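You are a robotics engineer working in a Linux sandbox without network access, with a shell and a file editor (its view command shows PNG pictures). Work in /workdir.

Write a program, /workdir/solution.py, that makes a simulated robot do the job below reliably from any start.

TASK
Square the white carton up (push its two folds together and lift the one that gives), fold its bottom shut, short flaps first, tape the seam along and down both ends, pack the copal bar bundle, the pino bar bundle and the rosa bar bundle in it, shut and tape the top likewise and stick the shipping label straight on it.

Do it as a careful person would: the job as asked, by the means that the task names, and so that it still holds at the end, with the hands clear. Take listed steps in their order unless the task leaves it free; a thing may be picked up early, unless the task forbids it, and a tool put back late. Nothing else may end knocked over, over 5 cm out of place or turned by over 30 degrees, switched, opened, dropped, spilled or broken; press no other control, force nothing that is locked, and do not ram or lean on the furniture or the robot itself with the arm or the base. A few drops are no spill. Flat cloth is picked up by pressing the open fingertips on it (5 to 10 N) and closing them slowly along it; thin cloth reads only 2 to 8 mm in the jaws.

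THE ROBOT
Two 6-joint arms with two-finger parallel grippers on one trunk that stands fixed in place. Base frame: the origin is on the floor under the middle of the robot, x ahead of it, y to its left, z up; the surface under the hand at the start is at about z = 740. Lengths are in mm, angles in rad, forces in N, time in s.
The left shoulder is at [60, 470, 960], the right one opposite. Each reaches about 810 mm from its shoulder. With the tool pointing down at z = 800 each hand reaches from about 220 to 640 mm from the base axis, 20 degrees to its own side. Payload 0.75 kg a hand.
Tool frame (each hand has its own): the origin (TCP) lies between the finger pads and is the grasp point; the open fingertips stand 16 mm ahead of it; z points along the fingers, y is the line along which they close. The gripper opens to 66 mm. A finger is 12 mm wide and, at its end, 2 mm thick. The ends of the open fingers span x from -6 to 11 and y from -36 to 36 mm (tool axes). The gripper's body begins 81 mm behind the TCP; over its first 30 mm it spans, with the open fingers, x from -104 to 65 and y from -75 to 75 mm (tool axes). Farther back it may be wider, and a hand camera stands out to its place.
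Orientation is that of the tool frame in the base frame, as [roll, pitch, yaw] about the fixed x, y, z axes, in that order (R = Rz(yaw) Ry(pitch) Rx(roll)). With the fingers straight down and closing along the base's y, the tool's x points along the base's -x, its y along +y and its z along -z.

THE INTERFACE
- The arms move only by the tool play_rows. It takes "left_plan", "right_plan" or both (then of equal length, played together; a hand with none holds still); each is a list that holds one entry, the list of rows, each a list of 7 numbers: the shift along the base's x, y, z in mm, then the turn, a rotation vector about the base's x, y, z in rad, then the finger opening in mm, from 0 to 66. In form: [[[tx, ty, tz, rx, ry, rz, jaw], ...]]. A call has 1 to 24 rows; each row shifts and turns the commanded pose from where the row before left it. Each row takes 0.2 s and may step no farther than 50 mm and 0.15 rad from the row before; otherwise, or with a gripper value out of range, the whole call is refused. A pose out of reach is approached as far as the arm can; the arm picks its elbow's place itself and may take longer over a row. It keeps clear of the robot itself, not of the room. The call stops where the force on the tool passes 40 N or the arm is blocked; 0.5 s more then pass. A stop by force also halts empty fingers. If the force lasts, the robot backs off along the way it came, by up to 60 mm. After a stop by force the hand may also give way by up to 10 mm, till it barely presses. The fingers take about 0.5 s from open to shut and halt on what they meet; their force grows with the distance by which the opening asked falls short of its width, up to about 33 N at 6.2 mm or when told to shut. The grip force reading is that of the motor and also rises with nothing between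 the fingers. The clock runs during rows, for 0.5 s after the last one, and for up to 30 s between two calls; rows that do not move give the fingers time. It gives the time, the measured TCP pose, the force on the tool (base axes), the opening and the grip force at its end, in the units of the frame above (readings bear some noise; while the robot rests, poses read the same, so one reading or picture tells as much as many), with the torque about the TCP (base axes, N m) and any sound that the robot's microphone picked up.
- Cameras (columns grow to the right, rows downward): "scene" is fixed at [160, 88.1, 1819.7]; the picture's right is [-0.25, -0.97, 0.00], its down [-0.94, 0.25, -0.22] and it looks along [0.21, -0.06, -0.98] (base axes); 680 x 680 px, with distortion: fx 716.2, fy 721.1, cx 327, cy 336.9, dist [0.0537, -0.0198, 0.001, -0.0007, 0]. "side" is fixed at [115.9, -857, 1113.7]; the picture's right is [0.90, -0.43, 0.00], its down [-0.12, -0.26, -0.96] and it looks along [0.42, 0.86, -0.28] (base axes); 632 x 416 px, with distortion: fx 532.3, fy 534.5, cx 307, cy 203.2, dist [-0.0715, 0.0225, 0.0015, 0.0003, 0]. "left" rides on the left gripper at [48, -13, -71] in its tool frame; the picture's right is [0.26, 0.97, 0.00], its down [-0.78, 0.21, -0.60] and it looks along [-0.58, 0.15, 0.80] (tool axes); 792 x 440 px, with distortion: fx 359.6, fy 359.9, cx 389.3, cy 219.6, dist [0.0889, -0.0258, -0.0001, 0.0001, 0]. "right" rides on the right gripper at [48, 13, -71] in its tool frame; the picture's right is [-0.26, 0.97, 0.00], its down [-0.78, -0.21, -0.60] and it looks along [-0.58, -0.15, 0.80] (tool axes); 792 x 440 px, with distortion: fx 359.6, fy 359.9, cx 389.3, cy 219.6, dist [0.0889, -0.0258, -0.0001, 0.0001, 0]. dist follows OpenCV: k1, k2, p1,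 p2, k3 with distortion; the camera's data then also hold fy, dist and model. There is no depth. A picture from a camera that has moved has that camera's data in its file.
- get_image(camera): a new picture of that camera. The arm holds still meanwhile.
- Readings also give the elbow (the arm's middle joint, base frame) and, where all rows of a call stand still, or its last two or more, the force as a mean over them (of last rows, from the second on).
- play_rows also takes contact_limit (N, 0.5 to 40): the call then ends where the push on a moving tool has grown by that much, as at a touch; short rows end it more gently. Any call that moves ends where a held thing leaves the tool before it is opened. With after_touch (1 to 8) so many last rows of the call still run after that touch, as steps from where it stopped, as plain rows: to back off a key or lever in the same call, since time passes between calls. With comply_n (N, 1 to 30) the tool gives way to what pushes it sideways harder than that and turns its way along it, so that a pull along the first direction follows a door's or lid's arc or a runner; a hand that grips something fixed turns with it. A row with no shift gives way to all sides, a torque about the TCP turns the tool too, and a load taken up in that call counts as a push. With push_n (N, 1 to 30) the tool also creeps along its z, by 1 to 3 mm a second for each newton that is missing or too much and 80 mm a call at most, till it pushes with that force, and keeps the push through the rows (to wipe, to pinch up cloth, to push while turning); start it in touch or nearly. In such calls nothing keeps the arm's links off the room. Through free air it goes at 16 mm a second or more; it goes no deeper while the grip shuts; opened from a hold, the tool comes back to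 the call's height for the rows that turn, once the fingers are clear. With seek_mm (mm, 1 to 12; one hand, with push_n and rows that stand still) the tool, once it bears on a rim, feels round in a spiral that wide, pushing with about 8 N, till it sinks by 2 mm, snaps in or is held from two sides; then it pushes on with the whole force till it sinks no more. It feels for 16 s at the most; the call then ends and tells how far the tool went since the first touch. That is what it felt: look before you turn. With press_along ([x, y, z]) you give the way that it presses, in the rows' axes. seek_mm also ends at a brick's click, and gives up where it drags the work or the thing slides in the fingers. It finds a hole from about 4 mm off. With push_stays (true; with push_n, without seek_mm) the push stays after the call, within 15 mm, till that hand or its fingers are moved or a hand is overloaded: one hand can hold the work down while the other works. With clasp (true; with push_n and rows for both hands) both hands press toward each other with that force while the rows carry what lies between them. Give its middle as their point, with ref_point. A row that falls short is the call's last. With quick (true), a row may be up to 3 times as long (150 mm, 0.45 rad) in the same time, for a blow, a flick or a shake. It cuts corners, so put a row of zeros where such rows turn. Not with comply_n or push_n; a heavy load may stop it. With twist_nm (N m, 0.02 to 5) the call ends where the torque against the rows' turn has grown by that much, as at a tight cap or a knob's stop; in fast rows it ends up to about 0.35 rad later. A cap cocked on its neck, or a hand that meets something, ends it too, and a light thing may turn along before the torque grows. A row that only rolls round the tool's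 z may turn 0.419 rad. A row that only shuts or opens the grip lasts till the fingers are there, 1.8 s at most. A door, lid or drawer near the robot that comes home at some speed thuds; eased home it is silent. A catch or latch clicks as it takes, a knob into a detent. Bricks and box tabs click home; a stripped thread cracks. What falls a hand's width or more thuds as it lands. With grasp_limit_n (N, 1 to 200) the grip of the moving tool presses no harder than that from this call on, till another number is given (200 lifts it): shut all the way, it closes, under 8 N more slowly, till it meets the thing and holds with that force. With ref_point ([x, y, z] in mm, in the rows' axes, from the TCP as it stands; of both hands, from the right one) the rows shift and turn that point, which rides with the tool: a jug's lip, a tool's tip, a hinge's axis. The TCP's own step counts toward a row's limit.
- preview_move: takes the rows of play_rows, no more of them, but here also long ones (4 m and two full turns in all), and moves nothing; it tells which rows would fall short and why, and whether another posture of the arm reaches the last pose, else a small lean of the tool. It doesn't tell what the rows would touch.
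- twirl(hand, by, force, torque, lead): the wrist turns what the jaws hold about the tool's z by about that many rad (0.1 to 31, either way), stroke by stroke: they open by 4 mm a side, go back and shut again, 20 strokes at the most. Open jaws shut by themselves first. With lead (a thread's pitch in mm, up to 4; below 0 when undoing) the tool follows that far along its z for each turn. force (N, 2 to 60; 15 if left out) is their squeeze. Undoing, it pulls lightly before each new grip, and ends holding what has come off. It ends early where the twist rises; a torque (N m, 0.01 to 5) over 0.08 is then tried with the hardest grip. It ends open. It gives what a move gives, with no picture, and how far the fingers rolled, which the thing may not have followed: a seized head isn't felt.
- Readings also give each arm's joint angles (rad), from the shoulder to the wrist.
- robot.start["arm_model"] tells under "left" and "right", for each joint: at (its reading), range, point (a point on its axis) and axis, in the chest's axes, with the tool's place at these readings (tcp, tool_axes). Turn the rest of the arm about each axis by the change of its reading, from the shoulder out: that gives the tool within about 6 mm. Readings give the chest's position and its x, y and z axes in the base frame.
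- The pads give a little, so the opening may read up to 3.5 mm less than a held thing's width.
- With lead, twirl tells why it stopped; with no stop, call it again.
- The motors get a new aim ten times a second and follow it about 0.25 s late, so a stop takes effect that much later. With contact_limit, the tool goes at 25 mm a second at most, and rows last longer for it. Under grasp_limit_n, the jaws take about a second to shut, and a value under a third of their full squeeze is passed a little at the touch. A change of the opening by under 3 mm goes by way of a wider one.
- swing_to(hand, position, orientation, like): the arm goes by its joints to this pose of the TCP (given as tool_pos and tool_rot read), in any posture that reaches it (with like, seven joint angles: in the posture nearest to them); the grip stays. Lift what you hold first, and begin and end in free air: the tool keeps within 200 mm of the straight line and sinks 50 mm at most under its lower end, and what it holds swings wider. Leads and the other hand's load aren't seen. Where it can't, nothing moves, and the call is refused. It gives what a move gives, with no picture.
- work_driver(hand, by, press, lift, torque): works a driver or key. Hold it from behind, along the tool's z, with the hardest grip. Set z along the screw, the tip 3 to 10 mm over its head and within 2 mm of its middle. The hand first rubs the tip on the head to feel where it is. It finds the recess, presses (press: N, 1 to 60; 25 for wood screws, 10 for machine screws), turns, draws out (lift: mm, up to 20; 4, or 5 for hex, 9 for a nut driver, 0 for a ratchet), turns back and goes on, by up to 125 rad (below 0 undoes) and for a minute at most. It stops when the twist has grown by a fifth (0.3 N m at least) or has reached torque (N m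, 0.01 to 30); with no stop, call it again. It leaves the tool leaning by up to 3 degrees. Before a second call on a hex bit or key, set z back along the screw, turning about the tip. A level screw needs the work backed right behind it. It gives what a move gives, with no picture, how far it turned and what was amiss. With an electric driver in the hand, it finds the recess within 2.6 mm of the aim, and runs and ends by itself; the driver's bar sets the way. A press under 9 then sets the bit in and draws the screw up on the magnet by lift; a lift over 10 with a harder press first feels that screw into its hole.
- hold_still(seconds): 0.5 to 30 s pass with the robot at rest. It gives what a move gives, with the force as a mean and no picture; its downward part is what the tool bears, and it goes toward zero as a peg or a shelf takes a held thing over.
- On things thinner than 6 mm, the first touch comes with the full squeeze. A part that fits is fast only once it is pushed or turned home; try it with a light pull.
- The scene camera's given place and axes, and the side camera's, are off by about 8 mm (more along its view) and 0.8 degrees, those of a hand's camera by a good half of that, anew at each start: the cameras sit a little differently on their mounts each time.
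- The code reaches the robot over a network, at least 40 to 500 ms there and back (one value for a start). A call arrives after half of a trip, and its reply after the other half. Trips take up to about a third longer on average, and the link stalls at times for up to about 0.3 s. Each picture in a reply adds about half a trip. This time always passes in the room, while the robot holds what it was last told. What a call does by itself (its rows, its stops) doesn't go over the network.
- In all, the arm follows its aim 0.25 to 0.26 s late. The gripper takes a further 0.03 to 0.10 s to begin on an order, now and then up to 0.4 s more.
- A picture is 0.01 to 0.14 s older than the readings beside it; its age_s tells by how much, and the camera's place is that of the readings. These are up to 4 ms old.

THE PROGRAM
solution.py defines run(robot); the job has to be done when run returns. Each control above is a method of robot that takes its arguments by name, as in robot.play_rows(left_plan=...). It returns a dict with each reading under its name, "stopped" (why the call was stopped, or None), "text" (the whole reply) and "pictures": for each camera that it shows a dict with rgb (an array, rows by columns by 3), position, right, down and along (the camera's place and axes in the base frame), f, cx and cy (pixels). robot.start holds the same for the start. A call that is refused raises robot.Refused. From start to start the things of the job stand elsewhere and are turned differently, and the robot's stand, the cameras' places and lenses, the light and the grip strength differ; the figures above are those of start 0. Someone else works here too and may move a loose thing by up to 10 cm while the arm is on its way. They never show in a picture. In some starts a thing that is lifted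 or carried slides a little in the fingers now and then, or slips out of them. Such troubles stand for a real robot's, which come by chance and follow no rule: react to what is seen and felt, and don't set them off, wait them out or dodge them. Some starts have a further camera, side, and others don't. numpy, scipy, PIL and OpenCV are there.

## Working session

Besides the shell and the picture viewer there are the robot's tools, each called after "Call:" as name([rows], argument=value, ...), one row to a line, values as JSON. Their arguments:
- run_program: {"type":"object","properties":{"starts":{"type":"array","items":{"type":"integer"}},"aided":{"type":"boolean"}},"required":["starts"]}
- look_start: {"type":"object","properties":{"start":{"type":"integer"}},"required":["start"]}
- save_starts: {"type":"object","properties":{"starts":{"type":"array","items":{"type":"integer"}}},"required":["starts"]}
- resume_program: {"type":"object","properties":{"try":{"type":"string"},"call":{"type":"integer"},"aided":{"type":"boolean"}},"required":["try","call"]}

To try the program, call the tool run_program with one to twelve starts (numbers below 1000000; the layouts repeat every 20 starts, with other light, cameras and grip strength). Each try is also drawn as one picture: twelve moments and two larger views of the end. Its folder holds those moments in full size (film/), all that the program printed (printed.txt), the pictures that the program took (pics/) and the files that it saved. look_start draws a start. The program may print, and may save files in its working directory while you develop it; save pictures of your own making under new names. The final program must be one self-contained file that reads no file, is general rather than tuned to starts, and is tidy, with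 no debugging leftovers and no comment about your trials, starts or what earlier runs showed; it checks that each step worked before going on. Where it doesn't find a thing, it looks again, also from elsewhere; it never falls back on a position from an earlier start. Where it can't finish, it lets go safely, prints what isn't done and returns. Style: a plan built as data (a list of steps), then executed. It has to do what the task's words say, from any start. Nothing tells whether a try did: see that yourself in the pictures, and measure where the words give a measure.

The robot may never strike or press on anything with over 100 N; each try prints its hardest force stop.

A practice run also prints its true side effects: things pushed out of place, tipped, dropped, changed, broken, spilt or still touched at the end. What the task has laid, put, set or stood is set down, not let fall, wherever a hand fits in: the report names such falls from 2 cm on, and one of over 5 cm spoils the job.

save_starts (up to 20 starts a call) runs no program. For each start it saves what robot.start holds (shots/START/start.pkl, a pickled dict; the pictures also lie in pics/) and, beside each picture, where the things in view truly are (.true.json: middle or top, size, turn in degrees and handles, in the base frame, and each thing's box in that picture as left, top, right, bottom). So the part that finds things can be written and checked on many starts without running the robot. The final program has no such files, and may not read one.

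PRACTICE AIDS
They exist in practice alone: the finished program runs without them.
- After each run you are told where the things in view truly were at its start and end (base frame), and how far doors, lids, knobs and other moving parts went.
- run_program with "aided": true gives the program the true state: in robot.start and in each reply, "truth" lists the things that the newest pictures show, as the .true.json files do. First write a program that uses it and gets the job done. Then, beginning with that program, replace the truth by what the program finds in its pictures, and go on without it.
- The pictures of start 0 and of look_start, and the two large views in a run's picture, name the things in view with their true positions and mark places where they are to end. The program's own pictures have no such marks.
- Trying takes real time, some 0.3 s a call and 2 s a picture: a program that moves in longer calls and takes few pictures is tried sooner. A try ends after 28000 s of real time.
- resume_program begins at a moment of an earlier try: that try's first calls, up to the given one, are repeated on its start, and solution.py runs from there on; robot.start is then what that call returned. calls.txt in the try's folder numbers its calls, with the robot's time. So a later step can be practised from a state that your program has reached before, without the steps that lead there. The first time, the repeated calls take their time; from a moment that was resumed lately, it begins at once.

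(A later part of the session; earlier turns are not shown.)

Call:
run_program(starts=[86,96,97,98,99,100,101,102,103,104,105,110], aided=true)

```text
start 86: the program ran to its end; ended at 1061 s after 447 calls; force stops 0; side effects: none; picture: runs/078_start86/film.png
truly, at the start (base frame, mm): white carton middle [298.0, -111.0, 742.0], turned -95.0 degrees; copal bar bundle middle [306.0, 66.0, 753.0], turned -93.0 degrees; white carton inside top [256.0, -107.0, 808.0], turned -95.0 degrees; pino bar bundle middle [328.0, 143.0, 753.0], turned -83.0 degrees; rosa bar bundle middle [290.0, 225.0, 753.0], turned -90.0 degrees; shipping label middle [487.0, 179.0, 815.0], turned -78.0 degrees; white carton left wall middle [301.0, -71.0, 748.0], turned to 2.0 degrees (shut 90.0, open 0.0); white carton left top flap middle [378.0, -77.0, 748.0], turned to 0.0 degrees (shut 90.0, open 0.0); white carton front top flap middle [379.0, -118.0, 742.0], turned to 0.0 degrees (shut 90.0, open 0.0); white carton back wall middle [287.0, -240.0, 750.0], turned to 178.0 degrees (shut 90.0, open 0.0); white carton back top flap middle [368.0, -247.0, 750.0], turned to 0.0 degrees (shut 90.0, open 0.0); white carton left bottom flap middle [224.0, -65.0, 748.0], turned to 0.0 degrees (shut 90.0, open 0.0); white carton front bottom flap middle [217.0, -104.0, 742.0], turned to 0.0 degrees (shut 90.0, open 0.0); white carton back bottom flap middle [206.0, -234.0, 750.0], turned to 0.0 degrees (shut 90.0, open 0.0); label feeder middle [524.0, 187.0, 777.0], turned -78.0 degrees; leaflet middle [674.0, -169.0, 873.0], turned -92.0 degrees
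truly, at the end (base frame, mm): white carton middle [344.0, -267.0, 790.0], turned 112.0 degrees; copal bar bundle middle [305.0, 304.0, 753.0], turned -91.0 degrees; white carton inside top [406.0, -242.0, 748.0], turned 112.0 degrees; pino bar bundle middle [328.0, 145.0, 753.0], turned -82.0 degrees; rosa bar bundle middle [290.0, 225.0, 753.0], turned -90.0 degrees; shipping label middle [487.0, 179.0, 815.0], turned -78.0 degrees; white carton right top flap middle [365.0, -142.0, 867.0], turned to 0.0 degrees (shut 90.0, open 0.0); white carton front top flap middle [344.0, -267.0, 871.0], turned to 1.1 degrees (shut 90.0, open 0.0); white carton left top flap middle [444.0, -337.0, 867.0], turned to 5.6 degrees (shut 90.0, open 0.0); white carton back top flap middle [468.0, -215.0, 871.0], turned to -1.3 degrees (shut 90.0, open 0.0); white carton right wall middle [365.0, -142.0, 790.0], turned to 88.9 degrees (shut 90.0, open 0.0); white carton left wall middle [445.0, -340.0, 790.0], turned to 88.9 degrees (shut 90.0, open 0.0); red tape gun middle [390.0, -448.0, 769.0], turned 17.0 degrees; white carton right bottom flap middle [378.0, -173.0, 746.0], turned to 89.8 degrees (shut 90.0, open 0.0); white carton back wall middle [467.0, -215.0, 790.0], turned to 91.1 degrees (shut 90.0, open 0.0); white carton front bottom flap middle [375.0, -255.0, 742.0], turned to 90.1 degrees (shut 90.0, open 0.0)
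truly, parts that move: white carton left wall turns from 90 (shut) to 0 (open) degrees: 2 at the start, 2 to 135 on the way, 88.9 at the end; white carton left top flap turns from 90 (shut) to 0 (open) degrees: 0 at the start, 0 to 18.6 on the way, 5.6 at the end; white carton front top flap turns from 90 (shut) to 0 (open) degrees: 0 at the start, -0.2 to 3 on the way, 1.1 at the end; white carton back wall turns from 90 (shut) to 0 (open) degrees: 178 at the start, 45 to 178 on the way, 91.1 at the end; white carton back top flap turns from 90 (shut) to 0 (open) degrees: 0 at the start, -8.2 to 1.3 on the way, -1.3 at the end; white carton left bottom flap turns from 90 (shut) to 0 (open) degrees: 0 at the start, -0.2 to 146.6 on the way, 89.8 at the end; white carton front bottom flap turns from 90 (shut) to 0 (open) degrees: 0 at the start, 0 to 90.4 on the way, 90.1 at the end; white carton back bottom flap turns from 90 (shut) to 0 (open) degrees: 0 at the start, -0.2 to 90.5 on the way, 90 at the end

start 96: the program ran to its end; ended at 1020 s after 535 calls; force stops 0; side effects: none; picture: runs/078_start96/film.png
truly, at the start (base frame, mm): white carton middle [384.0, -191.0, 742.0], turned -100.0 degrees; copal bar bundle middle [384.0, -14.0, 753.0], turned -85.0 degrees; white carton inside top [343.0, -183.0, 808.0], turned -100.0 degrees; pino bar bundle middle [347.0, 69.0, 753.0], turned -98.0 degrees; rosa bar bundle middle [360.0, 159.0, 753.0], turned -73.0 degrees; shipping label middle [544.0, 97.0, 815.0], turned -106.0 degrees; white carton left bottom flap middle [315.0, -137.0, 748.0], turned to 0.0 degrees (shut 90.0, open 0.0); white carton front bottom flap middle [304.0, -176.0, 742.0], turned to 0.0 degrees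 (shut 90.0, open 0.0); white carton left wall middle [391.0, -151.0, 748.0], turned to 2.0 degrees (shut 90.0, open 0.0); white carton back bottom flap middle [280.0, -304.0, 750.0], turned to 0.0 degrees (shut 90.0, open 0.0); white carton back wall middle [360.0, -318.0, 750.0], turned to 178.0 degrees (shut 90.0, open 0.0); white carton left top flap middle [467.0, -165.0, 748.0], turned to 0.0 degrees (shut 90.0, open 0.0); white carton front top flap middle [464.0, -205.0, 742.0], turned to 0.0 degrees (shut 90.0, open 0.0); white carton back top flap middle [440.0, -333.0, 750.0], turned to 0.0 degrees (shut 90.0, open 0.0); label feeder middle [581.0, 86.0, 777.0], turned -106.0 degrees; leaflet middle [682.0, -221.0, 873.0], turned -94.0 degrees
truly, at the end (base frame, mm): white carton middle [276.0, -230.0, 790.0], turned 127.0 degrees; pino bar bundle middle [363.0, -155.0, 760.0], turned -143.0 degrees; shipping label middle [303.0, -203.0, 840.0], turned -143.0 degrees; red tape gun middle [412.0, -546.0, 769.0], turned 10.0 degrees; clear sliding lid middle [365.0, 618.0, 749.0], turned -90.0 degrees; white carton left top flap middle [371.0, -246.0, 834.0], turned to 89.9 degrees (shut 90.0, open 0.0); white carton left wall middle [392.0, -272.0, 790.0], turned to 87.1 degrees (shut 90.0, open 0.0); white carton front top flap middle [303.0, -210.0, 838.0], turned to 90.3 degrees (shut 90.0, open 0.0); canela bar bundle middle [535.0, 613.0, 757.0], turned 0.0 degrees; white carton back top flap middle [353.0, -164.0, 838.0], turned to 90.3 degrees (shut 90.0, open 0.0); white carton right top flap middle [284.0, -127.0, 833.0], turned to 91.5 degrees (shut 90.0, open 0.0)
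truly, parts that move: white carton left bottom flap turns from 90 (shut) to 0 (open) degrees: 0 at the start, -1.7 to 146.9 on the way, 89.6 at the end; white carton front bottom flap turns from 90 (shut) to 0 (open) degrees: 0 at the start, -0.3 to 90.4 on the way, 90 at the end; white carton left wall turns from 90 (shut) to 0 (open) degrees: 2 at the start, 2 to 135 on the way, 87.1 at the end; white carton back bottom flap turns from 90 (shut) to 0 (open) degrees: 0 at the start, -0.1 to 90.4 on the way, 90 at the end; white carton back wall turns from 90 (shut) to 0 (open) degrees: 178 at the start, 45 to 178 on the way, 92.9 at the end; white carton left top flap turns from 90 (shut) to 0 (open) degrees: 0 at the start, 0 to 147 on the way, 89.9 at the end; white carton front top flap turns from 90 (shut) to 0 (open) degrees: 0 at the start, -75.1 to 90.4 on the way, 90.3 at the end; white carton back top flap turns from 90 (shut) to 0 (open) degrees: 0 at the start, -75.8 to 90.4 on the way, 90.3 at the end

start 97: the program ran to its end; ended at 1011 s after 529 calls; force stops 0; side effects: none; picture: runs/078_start97/film.png
truly, at the start (base frame, mm): white carton middle [350.0, -34.0, 742.0], turned -86.0 degrees; copal bar bundle middle [479.0, 112.0, 753.0], turned -94.0 degrees; white carton inside top [308.0, -37.0, 808.0], turned -86.0 degrees; pino bar bundle middle [376.0, 180.0, 753.0], turned -95.0 degrees; rosa bar bundle middle [376.0, 319.0, 753.0], turned -74.0 degrees; shipping label middle [549.0, 239.0, 815.0], turned -108.0 degrees; label feeder middle [585.0, 228.0, 777.0], turned -108.0 degrees; white carton front bottom flap middle [269.0, -39.0, 742.0], turned to 0.0 degrees (shut 90.0, open 0.0); white carton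 left bottom flap middle [270.0, 1.0, 748.0], turned to 0.0 degrees (shut 90.0, open 0.0); white carton back bottom flap middle [277.0, -169.0, 750.0], turned to 0.0 degrees (shut 90.0, open 0.0); white carton left wall middle [348.0, 6.0, 748.0], turned to 2.0 degrees (shut 90.0, open 0.0); white carton back wall middle [359.0, -163.0, 750.0], turned to 178.0 degrees (shut 90.0, open 0.0); white carton left top flap middle [425.0, 11.0, 748.0], turned to 0.0 degrees (shut 90.0, open 0.0); white carton front top flap middle [431.0, -28.0, 742.0], turned to 0.0 degrees (shut 90.0, open 0.0); white carton back top flap middle [440.0, -158.0, 750.0], turned to 0.0 degrees (shut 90.0, open 0.0)
truly, at the end (base frame, mm): white carton middle [311.0, -195.0, 790.0], turned 132.0 degrees; shipping label middle [337.0, -170.0, 840.0], turned -139.0 degrees; red tape gun middle [492.0, -391.0, 769.0], turned -5.0 degrees; white carton left top flap middle [407.0, -205.0, 834.0], turned to 89.9 degrees (shut 90.0, open 0.0); white carton front top flap middle [336.0, -173.0, 838.0], turned to 90.3 degrees (shut 90.0, open 0.0); white carton left wall middle [430.0, -229.0, 790.0], turned to 87.3 degrees (shut 90.0, open 0.0); white carton back top flap middle [382.0, -124.0, 838.0], turned to 90.3 degrees (shut 90.0, open 0.0)
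truly, parts that move: white carton front bottom flap turns from 90 (shut) to 0 (open) degrees: 0 at the start, -1.5 to 90.4 on the way, 90 at the end; white carton left bottom flap turns from 90 (shut) to 0 (open) degrees: 0 at the start, -0.9 to 145.6 on the way, 89.7 at the end; white carton back bottom flap turns from 90 (shut) to 0 (open) degrees: 0 at the start, -0.5 to 90.4 on the way, 90 at the end; white carton left wall turns from 90 (shut) to 0 (open) degrees: 2 at the start, 2 to 135 on the way, 87.3 at the end; white carton back wall turns from 90 (shut) to 0 (open) degrees: 178 at the start, 45 to 178 on the way, 92.7 at the end; white carton left top flap turns from 90 (shut) to 0 (open) degrees: 0 at the start, 0 to 146.4 on the way, 89.9 at the end; white carton front top flap turns from 90 (shut) to 0 (open) degrees: 0 at the start, -75.5 to 90.4 on the way, 90.3 at the end; white carton back top flap turns from 90 (shut) to 0 (open) degrees: 0 at the start, -73.3 to 90.4 on the way, 90.3 at the end
solution.py:2336: UserWarning: Optimal rotation is not uniquely or poorly defined for the given sets of vectors.
  m,p=map(vec,zip(*[(b.p,F[k]['centre']) for k,b in zip(names,c.parts) if k in F])); c.R=Rotation.align_vectors(p-p.mean(0),m-m.mean(0))[0].as_matrix(); c.p=p.mean(0)-c.R@m.mean(0); return c

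start 98: the program ran to its end; ended at 1093 s after 552 calls; force stops 0; side effects: none; picture: runs/078_start98/film.png
truly, at the start (base frame, mm): white carton middle [342.0, -158.0, 742.0], turned -108.0 degrees; copal bar bundle middle [462.0, 18.0, 753.0], turned -92.0 degrees; white carton inside top [302.0, -145.0, 808.0], turned -108.0 degrees; pino bar bundle middle [336.0, 107.0, 753.0], turned -76.0 degrees; rosa bar bundle middle [352.0, 254.0, 753.0], turned 155.0 degrees; shipping label middle [513.0, 184.0, 815.0], turned -94.0 degrees; label feeder middle [551.0, 181.0, 777.0], turned -94.0 degrees; white carton left bottom flap middle [280.0, -96.0, 748.0], turned to 0.0 degrees (shut 90.0, open 0.0); white carton front bottom flap middle [264.0, -133.0, 742.0], turned to 0.0 degrees (shut 90.0, open 0.0); white carton left wall middle [354.0, -120.0, 748.0], turned to 2.0 degrees (shut 90.0, open 0.0); white carton left top flap middle [428.0, -144.0, 748.0], turned to 0.0 degrees (shut 90.0, open 0.0); white carton back bottom flap middle [224.0, -257.0, 750.0], turned to 0.0 degrees (shut 90.0, open 0.0); white carton front top flap middle [419.0, -183.0, 742.0], turned to 0.0 degrees (shut 90.0, open 0.0); white carton back wall middle [302.0, -282.0, 750.0], turned to 178.0 degrees (shut 90.0, open 0.0); white carton right bottom flap middle [216.0, -296.0, 744.0], turned to -0.0 degrees (shut 90.0, open 0.0); white carton right wall middle [289.0, -320.0, 744.0], turned to 2.0 degrees (shut 90.0, open 0.0)
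truly, at the end (base frame, mm): white carton middle [406.0, -96.0, 854.0], turned 138.0 degrees; copal bar bundle middle [440.0, 383.0, 753.0], turned -90.0 degrees; white carton inside top [362.0, -146.0, 896.0], turned 138.0 degrees; pino bar bundle middle [500.0, 295.0, 753.0], turned -65.0 degrees; rosa bar bundle middle [352.0, 254.0, 753.0], turned 155.0 degrees; shipping label middle [513.0, 184.0, 815.0], turned -94.0 degrees; white carton right bottom flap middle [303.0, -95.0, 897.0], turned to 91.7 degrees (shut 90.0, open 0.0); white carton back bottom flap middle [334.0, -166.0, 902.0], turned to 90.3 degrees (shut 90.0, open 0.0); white carton right wall middle [280.0, -72.0, 854.0], turned to 87.0 degrees (shut 90.0, open 0.0); white carton back wall middle [312.0, -191.0, 854.0], turned to 93.0 degrees (shut 90.0, open 0.0); white carton front bottom flap middle [384.0, -121.0, 902.0], turned to 90.3 degrees (shut 90.0, open 0.0); white carton left bottom flap middle [415.0, -191.0, 898.0], turned to 90.0 degrees (shut 90.0, open 0.0); white carton right top flap middle [280.0, -72.0, 777.0], turned to 0.0 degrees (shut 90.0, open 0.0); white carton left wall middle [439.0, -215.0, 854.0], turned to 87.0 degrees (shut 90.0, open 0.0); white carton back top flap middle [312.0, -191.0, 773.0], turned to -0.8 degrees (shut 90.0, open 0.0); white carton front top flap middle [406.0, -97.0, 773.0], turned to 1.6 degrees (shut 90.0, open 0.0)
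truly, parts that move: white carton left bottom flap turns from 90 (shut) to 0 (open) degrees: 0 at the start, -0.1 to 146.4 on the way, 90 at the end; white carton front bottom flap turns from 90 (shut) to 0 (open) degrees: 0 at the start, -0.1 to 90.4 on the way, 90.3 at the end; white carton left wall turns from 90 (shut) to 0 (open) degrees: 2 at the start, 2 to 135 on the way, 87 at the end; white carton left top flap turns from 90 (shut) to 0 (open) degrees: 0 at the start, 0 to 0 on the way, 0 at the end; white carton back bottom flap turns from 90 (shut) to 0 (open) degrees: 0 at the start, -0.4 to 90.4 on the way, 90.3 at the end; white carton front top flap turns from 90 (shut) to 0 (open) degrees: 0 at the start, -0.4 to 2.9 on the way, 1.6 at the end; white carton back wall turns from 90 (shut) to 0 (open) degrees: 178 at the start, 45 to 178 on the way, 93 at the end; white carton right bottom flap turns from 90 (shut) to 0 (open) degrees: -0 at the start, -1.1 to 152.6 on the way, 91.7 at the end

start 99: the program did not end by itself; ended at 236 s after 155 calls; force stops 0; side effects: none; picture: runs/078_start99/film.png
truly, at the start (base frame, mm): white carton middle [356.0, -160.0, 742.0], turned -124.0 degrees; copal bar bundle middle [288.0, 9.0, 753.0], turned -80.0 degrees; white carton inside top [321.0, -137.0, 808.0], turned -124.0 degrees; pino bar bundle middle [332.0, 84.0, 753.0], turned -93.0 degrees; rosa bar bundle middle [302.0, 227.0, 753.0], turned 26.0 degrees; shipping label middle [489.0, 104.0, 815.0], turned -75.0 degrees; white carton left bottom flap middle [314.0, -84.0, 748.0], turned to 0.0 degrees (shut 90.0, open 0.0); white carton front bottom flap middle [288.0, -115.0, 742.0], turned to 0.0 degrees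 (shut 90.0, open 0.0); white carton left wall middle [378.0, -126.0, 748.0], turned to 2.0 degrees (shut 90.0, open 0.0); white carton back wall middle [284.0, -268.0, 750.0], turned to 178.0 degrees (shut 90.0, open 0.0); white carton back bottom flap middle [217.0, -223.0, 750.0], turned to 0.0 degrees (shut 90.0, open 0.0); label feeder middle [526.0, 113.0, 777.0], turned -75.0 degrees; white carton left top flap middle [443.0, -169.0, 748.0], turned to 0.0 degrees (shut 90.0, open 0.0); white carton front top flap middle [424.0, -205.0, 742.0], turned to 0.0 degrees (shut 90.0, open 0.0); white carton back top flap middle [352.0, -313.0, 750.0], turned to 0.0 degrees (shut 90.0, open 0.0); white carton right wall middle [262.0, -302.0, 744.0], turned to 2.0 degrees (shut 90.0, open 0.0)
truly, at the end (base frame, mm): white carton middle [386.0, -168.0, 742.0], turned -89.0 degrees; copal bar bundle middle [304.0, 361.0, 753.0], turned -90.0 degrees; white carton inside top [344.0, -168.0, 808.0], turned -89.0 degrees; pino bar bundle middle [423.0, 254.0, 753.0], turned -115.0 degrees; rosa bar bundle middle [302.0, 227.0, 753.0], turned 26.0 degrees; shipping label middle [489.0, 104.0, 815.0], turned -75.0 degrees; white carton back bottom flap middle [305.0, -166.0, 875.0], turned to 0.0 degrees (shut 90.0, open 0.0); white carton right bottom flap middle [311.0, -274.0, 809.0], turned to 0.0 degrees (shut 90.0, open 0.0); white carton back wall middle [386.0, -164.0, 875.0], turned to 88.7 degrees (shut 90.0, open 0.0); white carton left bottom flap middle [307.0, -61.0, 809.0], turned to 0.0 degrees (shut 90.0, open 0.0); white carton left wall middle [384.0, -59.0, 809.0], turned to 91.3 degrees (shut 90.0, open 0.0); white carton right wall middle [389.0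, -273.0, 809.0], turned to 91.3 degrees (shut 90.0, open 0.0); white carton back top flap middle [468.0, -163.0, 875.0], turned to 0.0 degrees (shut 90.0, open 0.0); white carton left top flap middle [462.0, -58.0, 809.0], turned to 0.0 degrees (shut 90.0, open 0.0); white carton right top flap middle [466.0, -271.0, 809.0], turned to -0.0 degrees (shut 90.0, open 0.0); white carton front bottom flap middle [305.0, -169.0, 742.0], turned to 0.1 degrees (shut 90.0, open 0.0)
truly, parts that move: white carton left bottom flap turns from 90 (shut) to 0 (open) degrees: 0 at the start, 0 to 0 on the way, 0 at the end; white carton front bottom flap turns from 90 (shut) to 0 (open) degrees: 0 at the start, 0 to 0.1 on the way, 0.1 at the end; white carton left wall turns from 90 (shut) to 0 (open) degrees: 2 at the start, 2 to 135 on the way, 91.3 at the end; white carton back wall turns from 90 (shut) to 0 (open) degrees: 178 at the start, 45 to 178 on the way, 88.7 at the end; white carton back bottom flap turns from 90 (shut) to 0 (open) degrees: 0 at the start, 0 to 0 on the way, 0 at the end; white carton left top flap turns from 90 (shut) to 0 (open) degrees: 0 at the start, 0 to 0 on the way, 0 at the end; white carton front top flap turns from 90 (shut) to 0 (open) degrees: 0 at the start, 0 to 0.1 on the way, 0.1 at the end; white carton back top flap turns from 90 (shut) to 0 (open) degrees: 0 at the start, 0 to 0 on the way, 0 at the end

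start 100: the program ran to its end; ended at 909 s after 467 calls; force stops 0; side effects: none; picture: runs/078_start100/film.png
truly, at the start (base frame, mm): white carton middle [482.0, -105.0, 742.0], turned -108.0 degrees; copal bar bundle middle [363.0, 85.0, 753.0], turned -87.0 degrees; white carton inside top [442.0, -92.0, 808.0], turned -108.0 degrees; pino bar bundle middle [363.0, 147.0, 753.0], turned -90.0 degrees; rosa bar bundle middle [348.0, 311.0, 753.0], turned 173.0 degrees; shipping label middle [501.0, 129.0, 815.0], turned -88.0 degrees; white carton front bottom flap middle [405.0, -79.0, 742.0], turned to 0.0 degrees (shut 90.0, open 0.0); white carton left bottom flap middle [421.0, -42.0, 748.0], turned to 0.0 degrees (shut 90.0, open 0.0); white carton back bottom flap middle [364.0, -203.0, 750.0], turned to 0.0 degrees (shut 90.0, open 0.0); white carton right bottom flap middle [355.0, -242.0, 744.0], turned to -0.0 degrees (shut 90.0, open 0.0); white carton left wall middle [495.0, -67.0, 748.0], turned to 2.0 degrees (shut 90.0, open 0.0); white carton back wall middle [441.0, -228.0, 750.0], turned to 178.0 degrees (shut 90.0, open 0.0); white carton right wall middle [429.0, -267.0, 744.0], turned to 2.0 degrees (shut 90.0, open 0.0); label feeder middle [539.0, 131.0, 777.0], turned -88.0 degrees; white carton left top flap middle [568.0, -91.0, 748.0], turned to 0.0 degrees (shut 90.0, open 0.0); white carton front top flap middle [559.0, -130.0, 742.0], turned to 0.0 degrees (shut 90.0, open 0.0)
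truly, at the end (base frame, mm): white carton middle [303.0, -196.0, 790.0], turned 139.0 degrees; pino bar bundle middle [378.0, -109.0, 760.0], turned -131.0 degrees; shipping label middle [323.0, -166.0, 840.0], turned -131.0 degrees; red tape gun middle [421.0, -435.0, 769.0], turned 14.0 degrees; clear sliding lid middle [365.0, 718.0, 749.0], turned -90.0 degrees; white carton left top flap middle [402.0, -194.0, 834.0], turned to 90.0 degrees (shut 90.0, open 0.0); white carton front top flap middle [324.0, -171.0, 838.0], turned to 90.3 degrees (shut 90.0, open 0.0); white carton left wall middle [427.0, -216.0, 790.0], turned to 89.8 degrees (shut 90.0, open 0.0); canela bar bundle middle [535.0, 713.0, 757.0], turned 0.0 degrees; white carton back top flap middle [368.0, -120.0, 838.0], turned to 90.2 degrees (shut 90.0, open 0.0)
truly, parts that move: white carton front bottom flap turns from 90 (shut) to 0 (open) degrees: 0 at the start, 0 to 90.4 on the way, 90 at the end; white carton left bottom flap turns from 90 (shut) to 0 (open) degrees: 0 at the start, -0.1 to 146.9 on the way, 89.6 at the end; white carton back bottom flap turns from 90 (shut) to 0 (open) degrees: 0 at the start, -0.4 to 90.4 on the way, 90 at the end; white carton right bottom flap turns from 90 (shut) to 0 (open) degrees: -0 at the start, -1.3 to 152.2 on the way, 89.7 at the end; white carton left wall turns from 90 (shut) to 0 (open) degrees: 2 at the start, 2 to 135 on the way, 89.8 at the end; white carton back wall turns from 90 (shut) to 0 (open) degrees: 178 at the start, 45 to 178 on the way, 90.2 at the end; white carton right wall turns from 90 (shut) to 0 (open) degrees: 2 at the start, 2 to 135 on the way, 89.8 at the end; white carton left top flap turns from 90 (shut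) to 0 (open) degrees: 0 at the start, 0 to 147.2 on the way, 90 at the end

start 101: the program ran to its end; ended at 715 s after 428 calls; force stops 0; side effects: none; picture: runs/078_start101/film.png
truly, at the start (base frame, mm): white carton middle [391.0, -101.0, 742.0], turned -114.0 degrees; copal bar bundle middle [405.0, 73.0, 753.0], turned -89.0 degrees; white carton inside top [352.0, -84.0, 808.0], turned -114.0 degrees; pino bar bundle middle [351.0, 158.0, 753.0], turned -96.0 degrees; rosa bar bundle middle [362.0, 300.0, 753.0], turned 138.0 degrees; shipping label middle [544.0, 186.0, 815.0], turned -104.0 degrees; white carton front bottom flap middle [316.0, -68.0, 742.0], turned to 0.0 degrees (shut 90.0, open 0.0); white carton left bottom flap middle [336.0, -33.0, 748.0], turned to 0.0 degrees (shut 90.0, open 0.0); white carton left wall middle [407.0, -64.0, 748.0], turned to 2.0 degrees (shut 90.0, open 0.0); white carton back bottom flap middle [264.0, -186.0, 750.0], turned to 0.0 degrees (shut 90.0, open 0.0); white carton back wall middle [338.0, -219.0, 750.0], turned to 178.0 degrees (shut 90.0, open 0.0); white carton front top flap middle [465.0, -134.0, 742.0], turned to 0.0 degrees (shut 90.0, open 0.0); white carton right bottom flap middle [251.0, -225.0, 744.0], turned to -0.0 degrees (shut 90.0, open 0.0); white carton left top flap middle [478.0, -95.0, 748.0], turned to 0.0 degrees (shut 90.0, open 0.0); white carton right wall middle [322.0, -256.0, 744.0], turned to 2.0 degrees (shut 90.0, open 0.0); white carton back top flap middle [412.0, -252.0, 750.0], turned to 0.0 degrees (shut 90.0, open 0.0)
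truly, at the end (base frame, mm): white carton middle [284.0, -103.0, 790.0], turned 111.0 degrees; copal bar bundle middle [299.0, -90.0, 760.0], turned -159.0 degrees; white carton inside top [346.0, -79.0, 748.0], turned 111.0 degrees; pino bar bundle middle [388.0, -55.0, 760.0], turned -159.0 degrees; rosa bar bundle middle [314.0, 370.0, 753.0], turned -40.0 degrees; shipping label middle [544.0, 186.0, 815.0], turned -104.0 degrees; white carton right top flap middle [307.0, 23.0, 867.0], turned to 0.0 degrees (shut 90.0, open 0.0); white carton front top flap middle [261.0, -112.0, 861.0], turned to -46.1 degrees (shut 90.0, open 0.0); white carton left top flap middle [382.0, -172.0, 867.0], turned to 8.0 degrees (shut 90.0, open 0.0); white carton right wall middle [307.0, 23.0, 790.0], turned to 87.7 degrees (shut 90.0, open 0.0); white carton back top flap middle [430.0, -42.0, 860.0], turned to -48.2 degrees (shut 90.0, open 0.0); white carton left wall middle [384.0, -177.0, 790.0], turned to 87.7 degrees (shut 90.0, open 0.0); white carton right bottom flap middle [320.0, -8.0, 746.0], turned to 89.8 degrees (shut 90.0, open 0.0); white carton back wall middle [407.0, -51.0, 790.0], turned to 92.3 degrees (shut 90.0, open 0.0); white carton left bottom flap middle [371.0, -146.0, 746.0], turned to 89.8 degrees (shut 90.0, open 0.0); white carton front bottom flap middle [315.0, -91.0, 742.0], turned to 90.2 degrees (shut 90.0, open 0.0)
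truly, parts that move: white carton front bottom flap turns from 90 (shut) to 0 (open) degrees: 0 at the start, -0.3 to 90.4 on the way, 90.2 at the end; white carton left bottom flap turns from 90 (shut) to 0 (open) degrees: 0 at the start, -0.3 to 146.4 on the way, 89.8 at the end; white carton left wall turns from 90 (shut) to 0 (open) degrees: 2 at the start, 2 to 135 on the way, 87.7 at the end; white carton back bottom flap turns from 90 (shut) to 0 (open) degrees: 0 at the start, -0.6 to 90.4 on the way, 90 at the end; white carton back wall turns from 90 (shut) to 0 (open) degrees: 178 at the start, 45 to 178 on the way, 92.3 at the end; white carton front top flap turns from 90 (shut) to 0 (open) degrees: 0 at the start, -75.9 to 2.6 on the way, -46.1 at the end; white carton right bottom flap turns from 90 (shut) to 0 (open) degrees: -0 at the start, -1.3 to 153 on the way, 89.8 at the end; white carton left top flap turns from 90 (shut) to 0 (open) degrees: 0 at the start, 0 to 20.9 on the way, 8 at the end

start 102: the program ran to its end; ended at 925 s after 456 calls; force stops 0; side effects: none; picture: runs/078_start102/film.png
truly, at the start (base frame, mm): white carton middle [399.0, -104.0, 742.0], turned -87.0 degrees; copal bar bundle middle [290.0, 90.0, 753.0], turned -89.0 degrees; white carton inside top [356.0, -106.0, 808.0], turned -87.0 degrees; pino bar bundle middle [289.0, 142.0, 753.0], turned -90.0 degrees; rosa bar bundle middle [345.0, 266.0, 753.0], turned 101.0 degrees; shipping label middle [472.0, 111.0, 815.0], turned -87.0 degrees; white carton left bottom flap middle [319.0, -68.0, 748.0], turned to 0.0 degrees (shut 90.0, open 0.0); white carton front bottom flap middle [317.0, -108.0, 742.0], turned to 0.0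 degrees (shut 90.0, open 0.0); white carton left wall middle [397.0, -64.0, 748.0], turned to 2.0 degrees (shut 90.0, open 0.0); white carton back bottom flap middle [323.0, -238.0, 750.0], turned to 0.0 degrees (shut 90.0, open 0.0); white carton back wall middle [404.0, -234.0, 750.0], turned to 178.0 degrees (shut 90.0, open 0.0); white carton left top flap middle [474.0, -61.0, 748.0], turned to 0.0 degrees (shut 90.0, open 0.0); white carton front top flap middle [480.0, -101.0, 742.0], turned to 0.0 degrees (shut 90.0, open 0.0); white carton right bottom flap middle [329.0, -278.0, 744.0], turned to -0.0 degrees (shut 90.0, open 0.0); white carton right wall middle [406.0, -274.0, 744.0], turned to 2.0 degrees (shut 90.0, open 0.0); white carton back top flap middle [486.0, -230.0, 750.0], turned to 0.0 degrees (shut 90.0, open 0.0)
truly, at the end (base frame, mm): white carton middle [285.0, -226.0, 790.0], turned 127.0 degrees; pino bar bundle middle [374.0, -155.0, 760.0], turned -143.0 degrees; shipping label middle [319.0, -200.0, 840.0], turned -143.0 degrees; red tape gun middle [462.0, -477.0, 769.0], turned -13.0 degrees; white carton left top flap middle [382.0, -244.0, 834.0], turned to 89.9 degrees (shut 90.0, open 0.0); white carton left wall middle [402.0, -270.0, 790.0], turned to 89.0 degrees (shut 90.0, open 0.0); white carton front top flap middle [311.0, -206.0, 838.0], turned to 90.3 degrees (shut 90.0, open 0.0); clear sliding lid middle [315.0, 718.0, 749.0], turned -90.0 degrees; canela bar bundle middle [485.0, 713.0, 757.0], turned 0.0 degrees; white carton back top flap middle [363.0, -164.0, 838.0], turned to 90.2 degrees (shut 90.0, open 0.0); white carton front bottom flap middle [311.0, -206.0, 742.0], turned to 90.0 degrees (shut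 90.0, open 0.0); white carton right top flap middle [293.0, -126.0, 833.0], turned to 91.6 degrees (shut 90.0, open 0.0)
truly, parts that move: white carton left bottom flap turns from 90 (shut) to 0 (open) degrees: 0 at the start, -0.5 to 147.3 on the way, 89.6 at the end; white carton front bottom flap turns from 90 (shut) to 0 (open) degrees: 0 at the start, -1.3 to 90.3 on the way, 90 at the end; white carton left wall turns from 90 (shut) to 0 (open) degrees: 2 at the start, 2 to 135 on the way, 89 at the end; white carton back bottom flap turns from 90 (shut) to 0 (open) degrees: 0 at the start, -0.4 to 90.4 on the way, 90 at the end; white carton back wall turns from 90 (shut) to 0 (open) degrees: 178 at the start, 45 to 178 on the way, 91 at the end; white carton left top flap turns from 90 (shut) to 0 (open) degrees: 0 at the start, 0 to 147.2 on the way, 89.9 at the end; white carton front top flap turns from 90 (shut) to 0 (open) degrees: 0 at the start, -77.2 to 90.4 on the way, 90.3 at the end; white carton right bottom flap turns from 90 (shut) to 0 (open) degrees: -0 at the start, -1.1 to 152.6 on the way, 89.7 at the end

start 103: the program ran to its end; ended at 1043 s after 506 calls; force stops 0; side effects: none; picture: runs/078_start103/film.png
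truly, at the start (base frame, mm): white carton middle [261.0, -123.0, 742.0], turned -86.0 degrees; copal bar bundle middle [278.0, 36.0, 753.0], turned -90.0 degrees; white carton inside top [219.0, -126.0, 808.0], turned -86.0 degrees; pino bar bundle middle [299.0, 100.0, 753.0], turned -88.0 degrees; rosa bar bundle middle [351.0, 265.0, 753.0], turned -164.0 degrees; shipping label middle [474.0, 120.0, 815.0], turned -52.0 degrees; white carton left top flap middle [336.0, -77.0, 748.0], turned to 0.0 degrees (shut 90.0, open 0.0); white carton front top flap middle [342.0, -117.0, 742.0], turned to 0.0 degrees (shut 90.0, open 0.0); white carton left wall middle [258.0, -83.0, 748.0], turned to 2.0 degrees (shut 90.0, open 0.0); white carton back top flap middle [351.0, -247.0, 750.0], turned to 0.0 degrees (shut 90.0, open 0.0); white carton back wall middle [270.0, -252.0, 750.0], turned to 178.0 degrees (shut 90.0, open 0.0); white carton left bottom flap middle [181.0, -88.0, 748.0], turned to 0.0 degrees (shut 90.0, open 0.0); label feeder middle [504.0, 143.0, 777.0], turned -52.0 degrees; white carton front bottom flap middle [180.0, -128.0, 742.0], turned to 0.0 degrees (shut 90.0, open 0.0); white carton back bottom flap middle [189.0, -258.0, 750.0], turned to 0.0 degrees (shut 90.0, open 0.0); leaflet middle [666.0, -202.0, 873.0], turned -92.0 degrees
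truly, at the end (base frame, mm): white carton middle [284.0, -228.0, 790.0], turned 128.0 degrees; shipping label middle [308.0, -201.0, 840.0], turned -142.0 degrees; red tape gun middle [411.0, -547.0, 769.0], turned 10.0 degrees; white carton left top flap middle [379.0, -245.0, 834.0], turned to 89.9 degrees (shut 90.0, open 0.0); white carton left wall middle [401.0, -270.0, 790.0], turned to 87.9 degrees (shut 90.0, open 0.0); white carton front top flap middle [310.0, -208.0, 838.0], turned to 90.3 degrees (shut 90.0, open 0.0); white carton back top flap middle [361.0, -163.0, 838.0], turned to 90.2 degrees (shut 90.0, open 0.0); white carton right top flap middle [291.0, -127.0, 833.0], turned to 91.5 degrees (shut 90.0, open 0.0)
truly, parts that move: white carton left top flap turns from 90 (shut) to 0 (open) degrees: 0 at the start, 0 to 146.7 on the way, 89.9 at the end; white carton front top flap turns from 90 (shut) to 0 (open) degrees: 0 at the start, -73.3 to 90.4 on the way, 90.3 at the end; white carton left wall turns from 90 (shut) to 0 (open) degrees: 2 at the start, 2 to 135 on the way, 87.9 at the end; white carton back top flap turns from 90 (shut) to 0 (open) degrees: 0 at the start, -75.8 to 90.4 on the way, 90.2 at the end; white carton back wall turns from 90 (shut) to 0 (open) degrees: 178 at the start, 45 to 178 on the way, 92.1 at the end; white carton left bottom flap turns from 90 (shut) to 0 (open) degrees: 0 at the start, -1.8 to 146.8 on the way, 89.6 at the end; white carton front bottom flap turns from 90 (shut) to 0 (open) degrees: 0 at the start, -0.6 to 90.4 on the way, 90 at the end; white carton back bottom flap turns from 90 (shut) to 0 (open) degrees: 0 at the start, 0 to 90.4 on the way, 90 at the end

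start 104: the program ran to its end; ended at 873 s after 488 calls; force stops 0; side effects: none; picture: runs/078_start104/film.png
truly, at the start (base frame, mm): white carton middle [377.0, -93.0, 742.0], turned -88.0 degrees; copal bar bundle middle [352.0, 61.0, 753.0], turned -81.0 degrees; white carton inside top [335.0, -95.0, 808.0], turned -88.0 degrees; pino bar bundle middle [299.0, 152.0, 753.0], turned -110.0 degrees; rosa bar bundle middle [296.0, 290.0, 753.0], turned 119.0 degrees; shipping label middle [471.0, 183.0, 815.0], turned -72.0 degrees; white carton left wall middle [376.0, -53.0, 748.0], turned to 2.0 degrees (shut 90.0, open 0.0); label feeder middle [507.0, 195.0, 777.0], turned -72.0 degrees; white carton left bottom flap middle [298.0, -56.0, 748.0], turned to 0.0 degrees (shut 90.0, open 0.0); white carton front bottom flap middle [296.0, -96.0, 742.0], turned to 0.0 degrees (shut 90.0, open 0.0); white carton left top flap middle [453.0, -49.0, 748.0], turned to 0.0 degrees (shut 90.0, open 0.0); white carton front top flap middle [459.0, -89.0, 742.0], turned to 0.0 degrees (shut 90.0, open 0.0); white carton back wall middle [383.0, -223.0, 750.0], turned to 178.0 degrees (shut 90.0, open 0.0); white carton back bottom flap middle [302.0, -226.0, 750.0], turned to 0.0 degrees (shut 90.0, open 0.0); white carton back top flap middle [464.0, -219.0, 750.0], turned to 0.0 degrees (shut 90.0, open 0.0); white carton right wall middle [385.0, -263.0, 744.0], turned to 2.0 degrees (shut 90.0, open 0.0)
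truly, at the end (base frame, mm): white carton middle [268.0, -225.0, 790.0], turned 127.0 degrees; pino bar bundle middle [354.0, -149.0, 760.0], turned -142.0 degrees; shipping label middle [299.0, -195.0, 840.0], turned -142.0 degrees; red tape gun middle [462.0, -482.0, 769.0], turned -12.0 degrees; white carton left top flap middle [366.0, -242.0, 834.0], turned to 90.0 degrees (shut 90.0, open 0.0); white carton left wall middle [386.0, -268.0, 790.0], turned to 89.5 degrees (shut 90.0, open 0.0); white carton front top flap middle [295.0, -204.0, 838.0], turned to 90.3 degrees (shut 90.0, open 0.0); clear sliding lid middle [315.0, 718.0, 749.0], turned -90.0 degrees; canela bar bundle middle [485.0, 713.0, 757.0], turned 0.0 degrees; white carton back top flap middle [348.0, -163.0, 838.0], turned to 90.2 degrees (shut 90.0, open 0.0); white carton right top flap middle [276.0, -125.0, 833.0], turned to 91.6 degrees (shut 90.0, open 0.0)
truly, parts that move: white carton left wall turns from 90 (shut) to 0 (open) degrees: 2 at the start, 2 to 135 on the way, 89.5 at the end; white carton left bottom flap turns from 90 (shut) to 0 (open) degrees: 0 at the start, -0.2 to 146.9 on the way, 89.6 at the end; white carton front bottom flap turns from 90 (shut) to 0 (open) degrees: 0 at the start, -0.1 to 90.4 on the way, 90 at the end; white carton left top flap turns from 90 (shut) to 0 (open) degrees: 0 at the start, 0 to 147 on the way, 90 at the end; white carton front top flap turns from 90 (shut) to 0 (open) degrees: 0 at the start, -78.1 to 90.4 on the way, 90.3 at the end; white carton back wall turns from 90 (shut) to 0 (open) degrees: 178 at the start, 45 to 178 on the way, 90.5 at the end; white carton back bottom flap turns from 90 (shut) to 0 (open) degrees: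 0 at the start, -0.1 to 90.3 on the way, 90 at the end; white carton back top flap turns from 90 (shut) to 0 (open) degrees: 0 at the start, -78.5 to 90.4 on the way, 90.2 at the end

start 105: the program ran to its end; ended at 1089 s after 516 calls; force stops 0; side effects: none; picture: runs/078_start105/film.png
truly, at the start (base frame, mm): white carton middle [458.0, -217.0, 742.0], turned -88.0 degrees; copal bar bundle middle [446.0, -15.0, 753.0], turned -82.0 degrees; white carton inside top [416.0, -218.0, 808.0], turned -88.0 degrees; pino bar bundle middle [480.0, 94.0, 753.0], turned -90.0 degrees; rosa bar bundle middle [429.0, 204.0, 753.0], turned -79.0 degrees; shipping label middle [627.0, 58.0, 815.0], turned -96.0 degrees; white carton left bottom flap middle [379.0, -179.0, 748.0], turned to 0.0 degrees (shut 90.0, open 0.0); white carton front bottom flap middle [376.0, -219.0, 742.0], turned to 0.0 degrees (shut 90.0, open 0.0); white carton left wall middle [456.0, -177.0, 748.0], turned to 2.0 degrees (shut 90.0, open 0.0); white carton back bottom flap middle [380.0, -349.0, 750.0], turned to 0.0 degrees (shut 90.0, open 0.0); white carton left top flap middle [534.0, -175.0, 748.0], turned to 0.0 degrees (shut 90.0, open 0.0); white carton front top flap middle [539.0, -215.0, 742.0], turned to 0.0 degrees (shut 90.0, open 0.0); white carton back wall middle [461.0, -347.0, 750.0], turned to 178.0 degrees (shut 90.0, open 0.0); white carton right bottom flap middle [385.0, -389.0, 744.0], turned to -0.0 degrees (shut 90.0, open 0.0); white carton right wall middle [463.0, -387.0, 744.0], turned to 2.0 degrees (shut 90.0, open 0.0); white carton back top flap middle [543.0, -344.0, 750.0], turned to 0.0 degrees (shut 90.0, open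 0.0)
truly, at the end (base frame, mm): white carton middle [302.0, -191.0, 790.0], turned 131.0 degrees; shipping label middle [332.0, -163.0, 840.0], turned -140.0 degrees; red tape gun middle [465.0, -535.0, 769.0], turned 4.0 degrees; clear sliding lid middle [415.0, 618.0, 749.0], turned -90.0 degrees; white carton left top flap middle [398.0, -202.0, 834.0], turned to 90.0 degrees (shut 90.0, open 0.0); white carton left wall middle [421.0, -226.0, 790.0], turned to 87.3 degrees (shut 90.0, open 0.0); white carton front top flap middle [327.0, -169.0, 838.0], turned to 90.3 degrees (shut 90.0, open 0.0); canela bar bundle middle [585.0, 613.0, 757.0], turned 0.0 degrees; white carton back top flap middle [375.0, -121.0, 838.0], turned to 90.2 degrees (shut 90.0, open 0.0)
truly, parts that move: white carton left bottom flap turns from 90 (shut) to 0 (open) degrees: 0 at the start, 0 to 146.6 on the way, 89.7 at the end; white carton front bottom flap turns from 90 (shut) to 0 (open) degrees: 0 at the start, -0.4 to 90.4 on the way, 90 at the end; white carton left wall turns from 90 (shut) to 0 (open) degrees: 2 at the start, 2 to 135 on the way, 87.3 at the end; white carton back bottom flap turns from 90 (shut) to 0 (open) degrees: 0 at the start, -0.2 to 90.4 on the way, 90 at the end; white carton left top flap turns from 90 (shut) to 0 (open) degrees: 0 at the start, 0 to 146.7 on the way, 90 at the end; white carton front top flap turns from 90 (shut) to 0 (open) degrees: 0 at the start, -84.8 to 90.4 on the way, 90.3 at the end; white carton back wall turns from 90 (shut) to 0 (open) degrees: 178 at the start, 45 to 178 on the way, 92.7 at the end; white carton right bottom flap turns from 90 (shut) to 0 (open) degrees: -0 at the start, -1.4 to 152.7 on the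 way, 89.7 at the end

start 110: the program ran to its end; ended at 960 s after 471 calls; force stops 0; side effects: none; picture: runs/078_start110/film.png
truly, at the start (base frame, mm): white carton middle [293.0, -84.0, 742.0], turned -73.0 degrees; copal bar bundle middle [321.0, 84.0, 753.0], turned -96.0 degrees; white carton inside top [253.0, -96.0, 808.0], turned -73.0 degrees; pino bar bundle middle [318.0, 175.0, 753.0], turned -91.0 degrees; rosa bar bundle middle [381.0, 285.0, 753.0], turned -94.0 degrees; shipping label middle [500.0, 154.0, 815.0], turned -76.0 degrees; white carton front top flap middle [371.0, -60.0, 742.0], turned to 0.0 degrees (shut 90.0, open 0.0); white carton left top flap middle [355.0, -23.0, 748.0], turned to 0.0 degrees (shut 90.0, open 0.0); white carton left wall middle [281.0, -45.0, 748.0], turned to 2.0 degrees (shut 90.0, open 0.0); white carton back top flap middle [408.0, -184.0, 750.0], turned to 0.0 degrees (shut 90.0, open 0.0); white carton back wall middle [330.0, -208.0, 750.0], turned to 178.0 degrees (shut 90.0, open 0.0); white carton left bottom flap middle [207.0, -68.0, 748.0], turned to 0.0 degrees (shut 90.0, open 0.0); white carton front bottom flap middle [215.0, -107.0, 742.0], turned to 0.0 degrees (shut 90.0, open 0.0); white carton right top flap middle [416.0, -224.0, 744.0], turned to -0.0 degrees (shut 90.0, open 0.0); white carton right wall middle [342.0, -247.0, 744.0], turned to 2.0 degrees (shut 90.0, open 0.0); white carton back bottom flap middle [253.0, -231.0, 750.0], turned to 0.0 degrees (shut 90.0, open 0.0)
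truly, at the end (base frame, mm): white carton middle [275.0, -235.0, 790.0], turned 126.0 degrees; shipping label middle [306.0, -212.0, 840.0], turned -144.0 degrees; red tape gun middle [389.0, -488.0, 769.0], turned 3.0 degrees; white carton left top flap middle [369.0, -254.0, 834.0], turned to 90.0 degrees (shut 90.0, open 0.0); white carton left wall middle [390.0, -280.0, 790.0], turned to 87.1 degrees (shut 90.0, open 0.0); white carton front top flap middle [302.0, -216.0, 838.0], turned to 90.3 degrees (shut 90.0, open 0.0); clear sliding lid middle [315.0, 718.0, 749.0], turned -90.0 degrees; white carton back top flap middle [352.0, -171.0, 838.0], turned to 90.3 degrees (shut 90.0, open 0.0); canela bar bundle middle [485.0, 713.0, 757.0], turned 0.0 degrees; white carton front bottom flap middle [302.0, -216.0, 742.0], turned to 90.0 degrees (shut 90.0, open 0.0); white carton right top flap middle [285.0, -133.0, 833.0], turned to 91.4 degrees (shut 90.0, open 0.0); white carton back wall middle [379.0, -152.0, 790.0], turned to 92.9 degrees (shut 90.0, open 0.0)
truly, parts that move: white carton front top flap turns from 90 (shut) to 0 (open) degrees: 0 at the start, -76.2 to 90.4 on the way, 90.3 at the end; white carton left top flap turns from 90 (shut) to 0 (open) degrees: 0 at the start, 0 to 147 on the way, 90 at the end; white carton left wall turns from 90 (shut) to 0 (open) degrees: 2 at the start, 2 to 135 on the way, 87.1 at the end; white carton back top flap turns from 90 (shut) to 0 (open) degrees: 0 at the start, -77.7 to 90.4 on the way, 90.3 at the end; white carton back wall turns from 90 (shut) to 0 (open) degrees: 178 at the start, 45 to 178 on the way, 92.9 at the end; white carton left bottom flap turns from 90 (shut) to 0 (open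) degrees: 0 at the start, -0.8 to 146.7 on the way, 89.7 at the end; white carton front bottom flap turns from 90 (shut) to 0 (open) degrees: 0 at the start, 0 to 90.4 on the way, 90 at the end; white carton right top flap turns from 90 (shut) to 0 (open) degrees: -0 at the start, -0 to 151.9 on the way, 91.4 at the end
```

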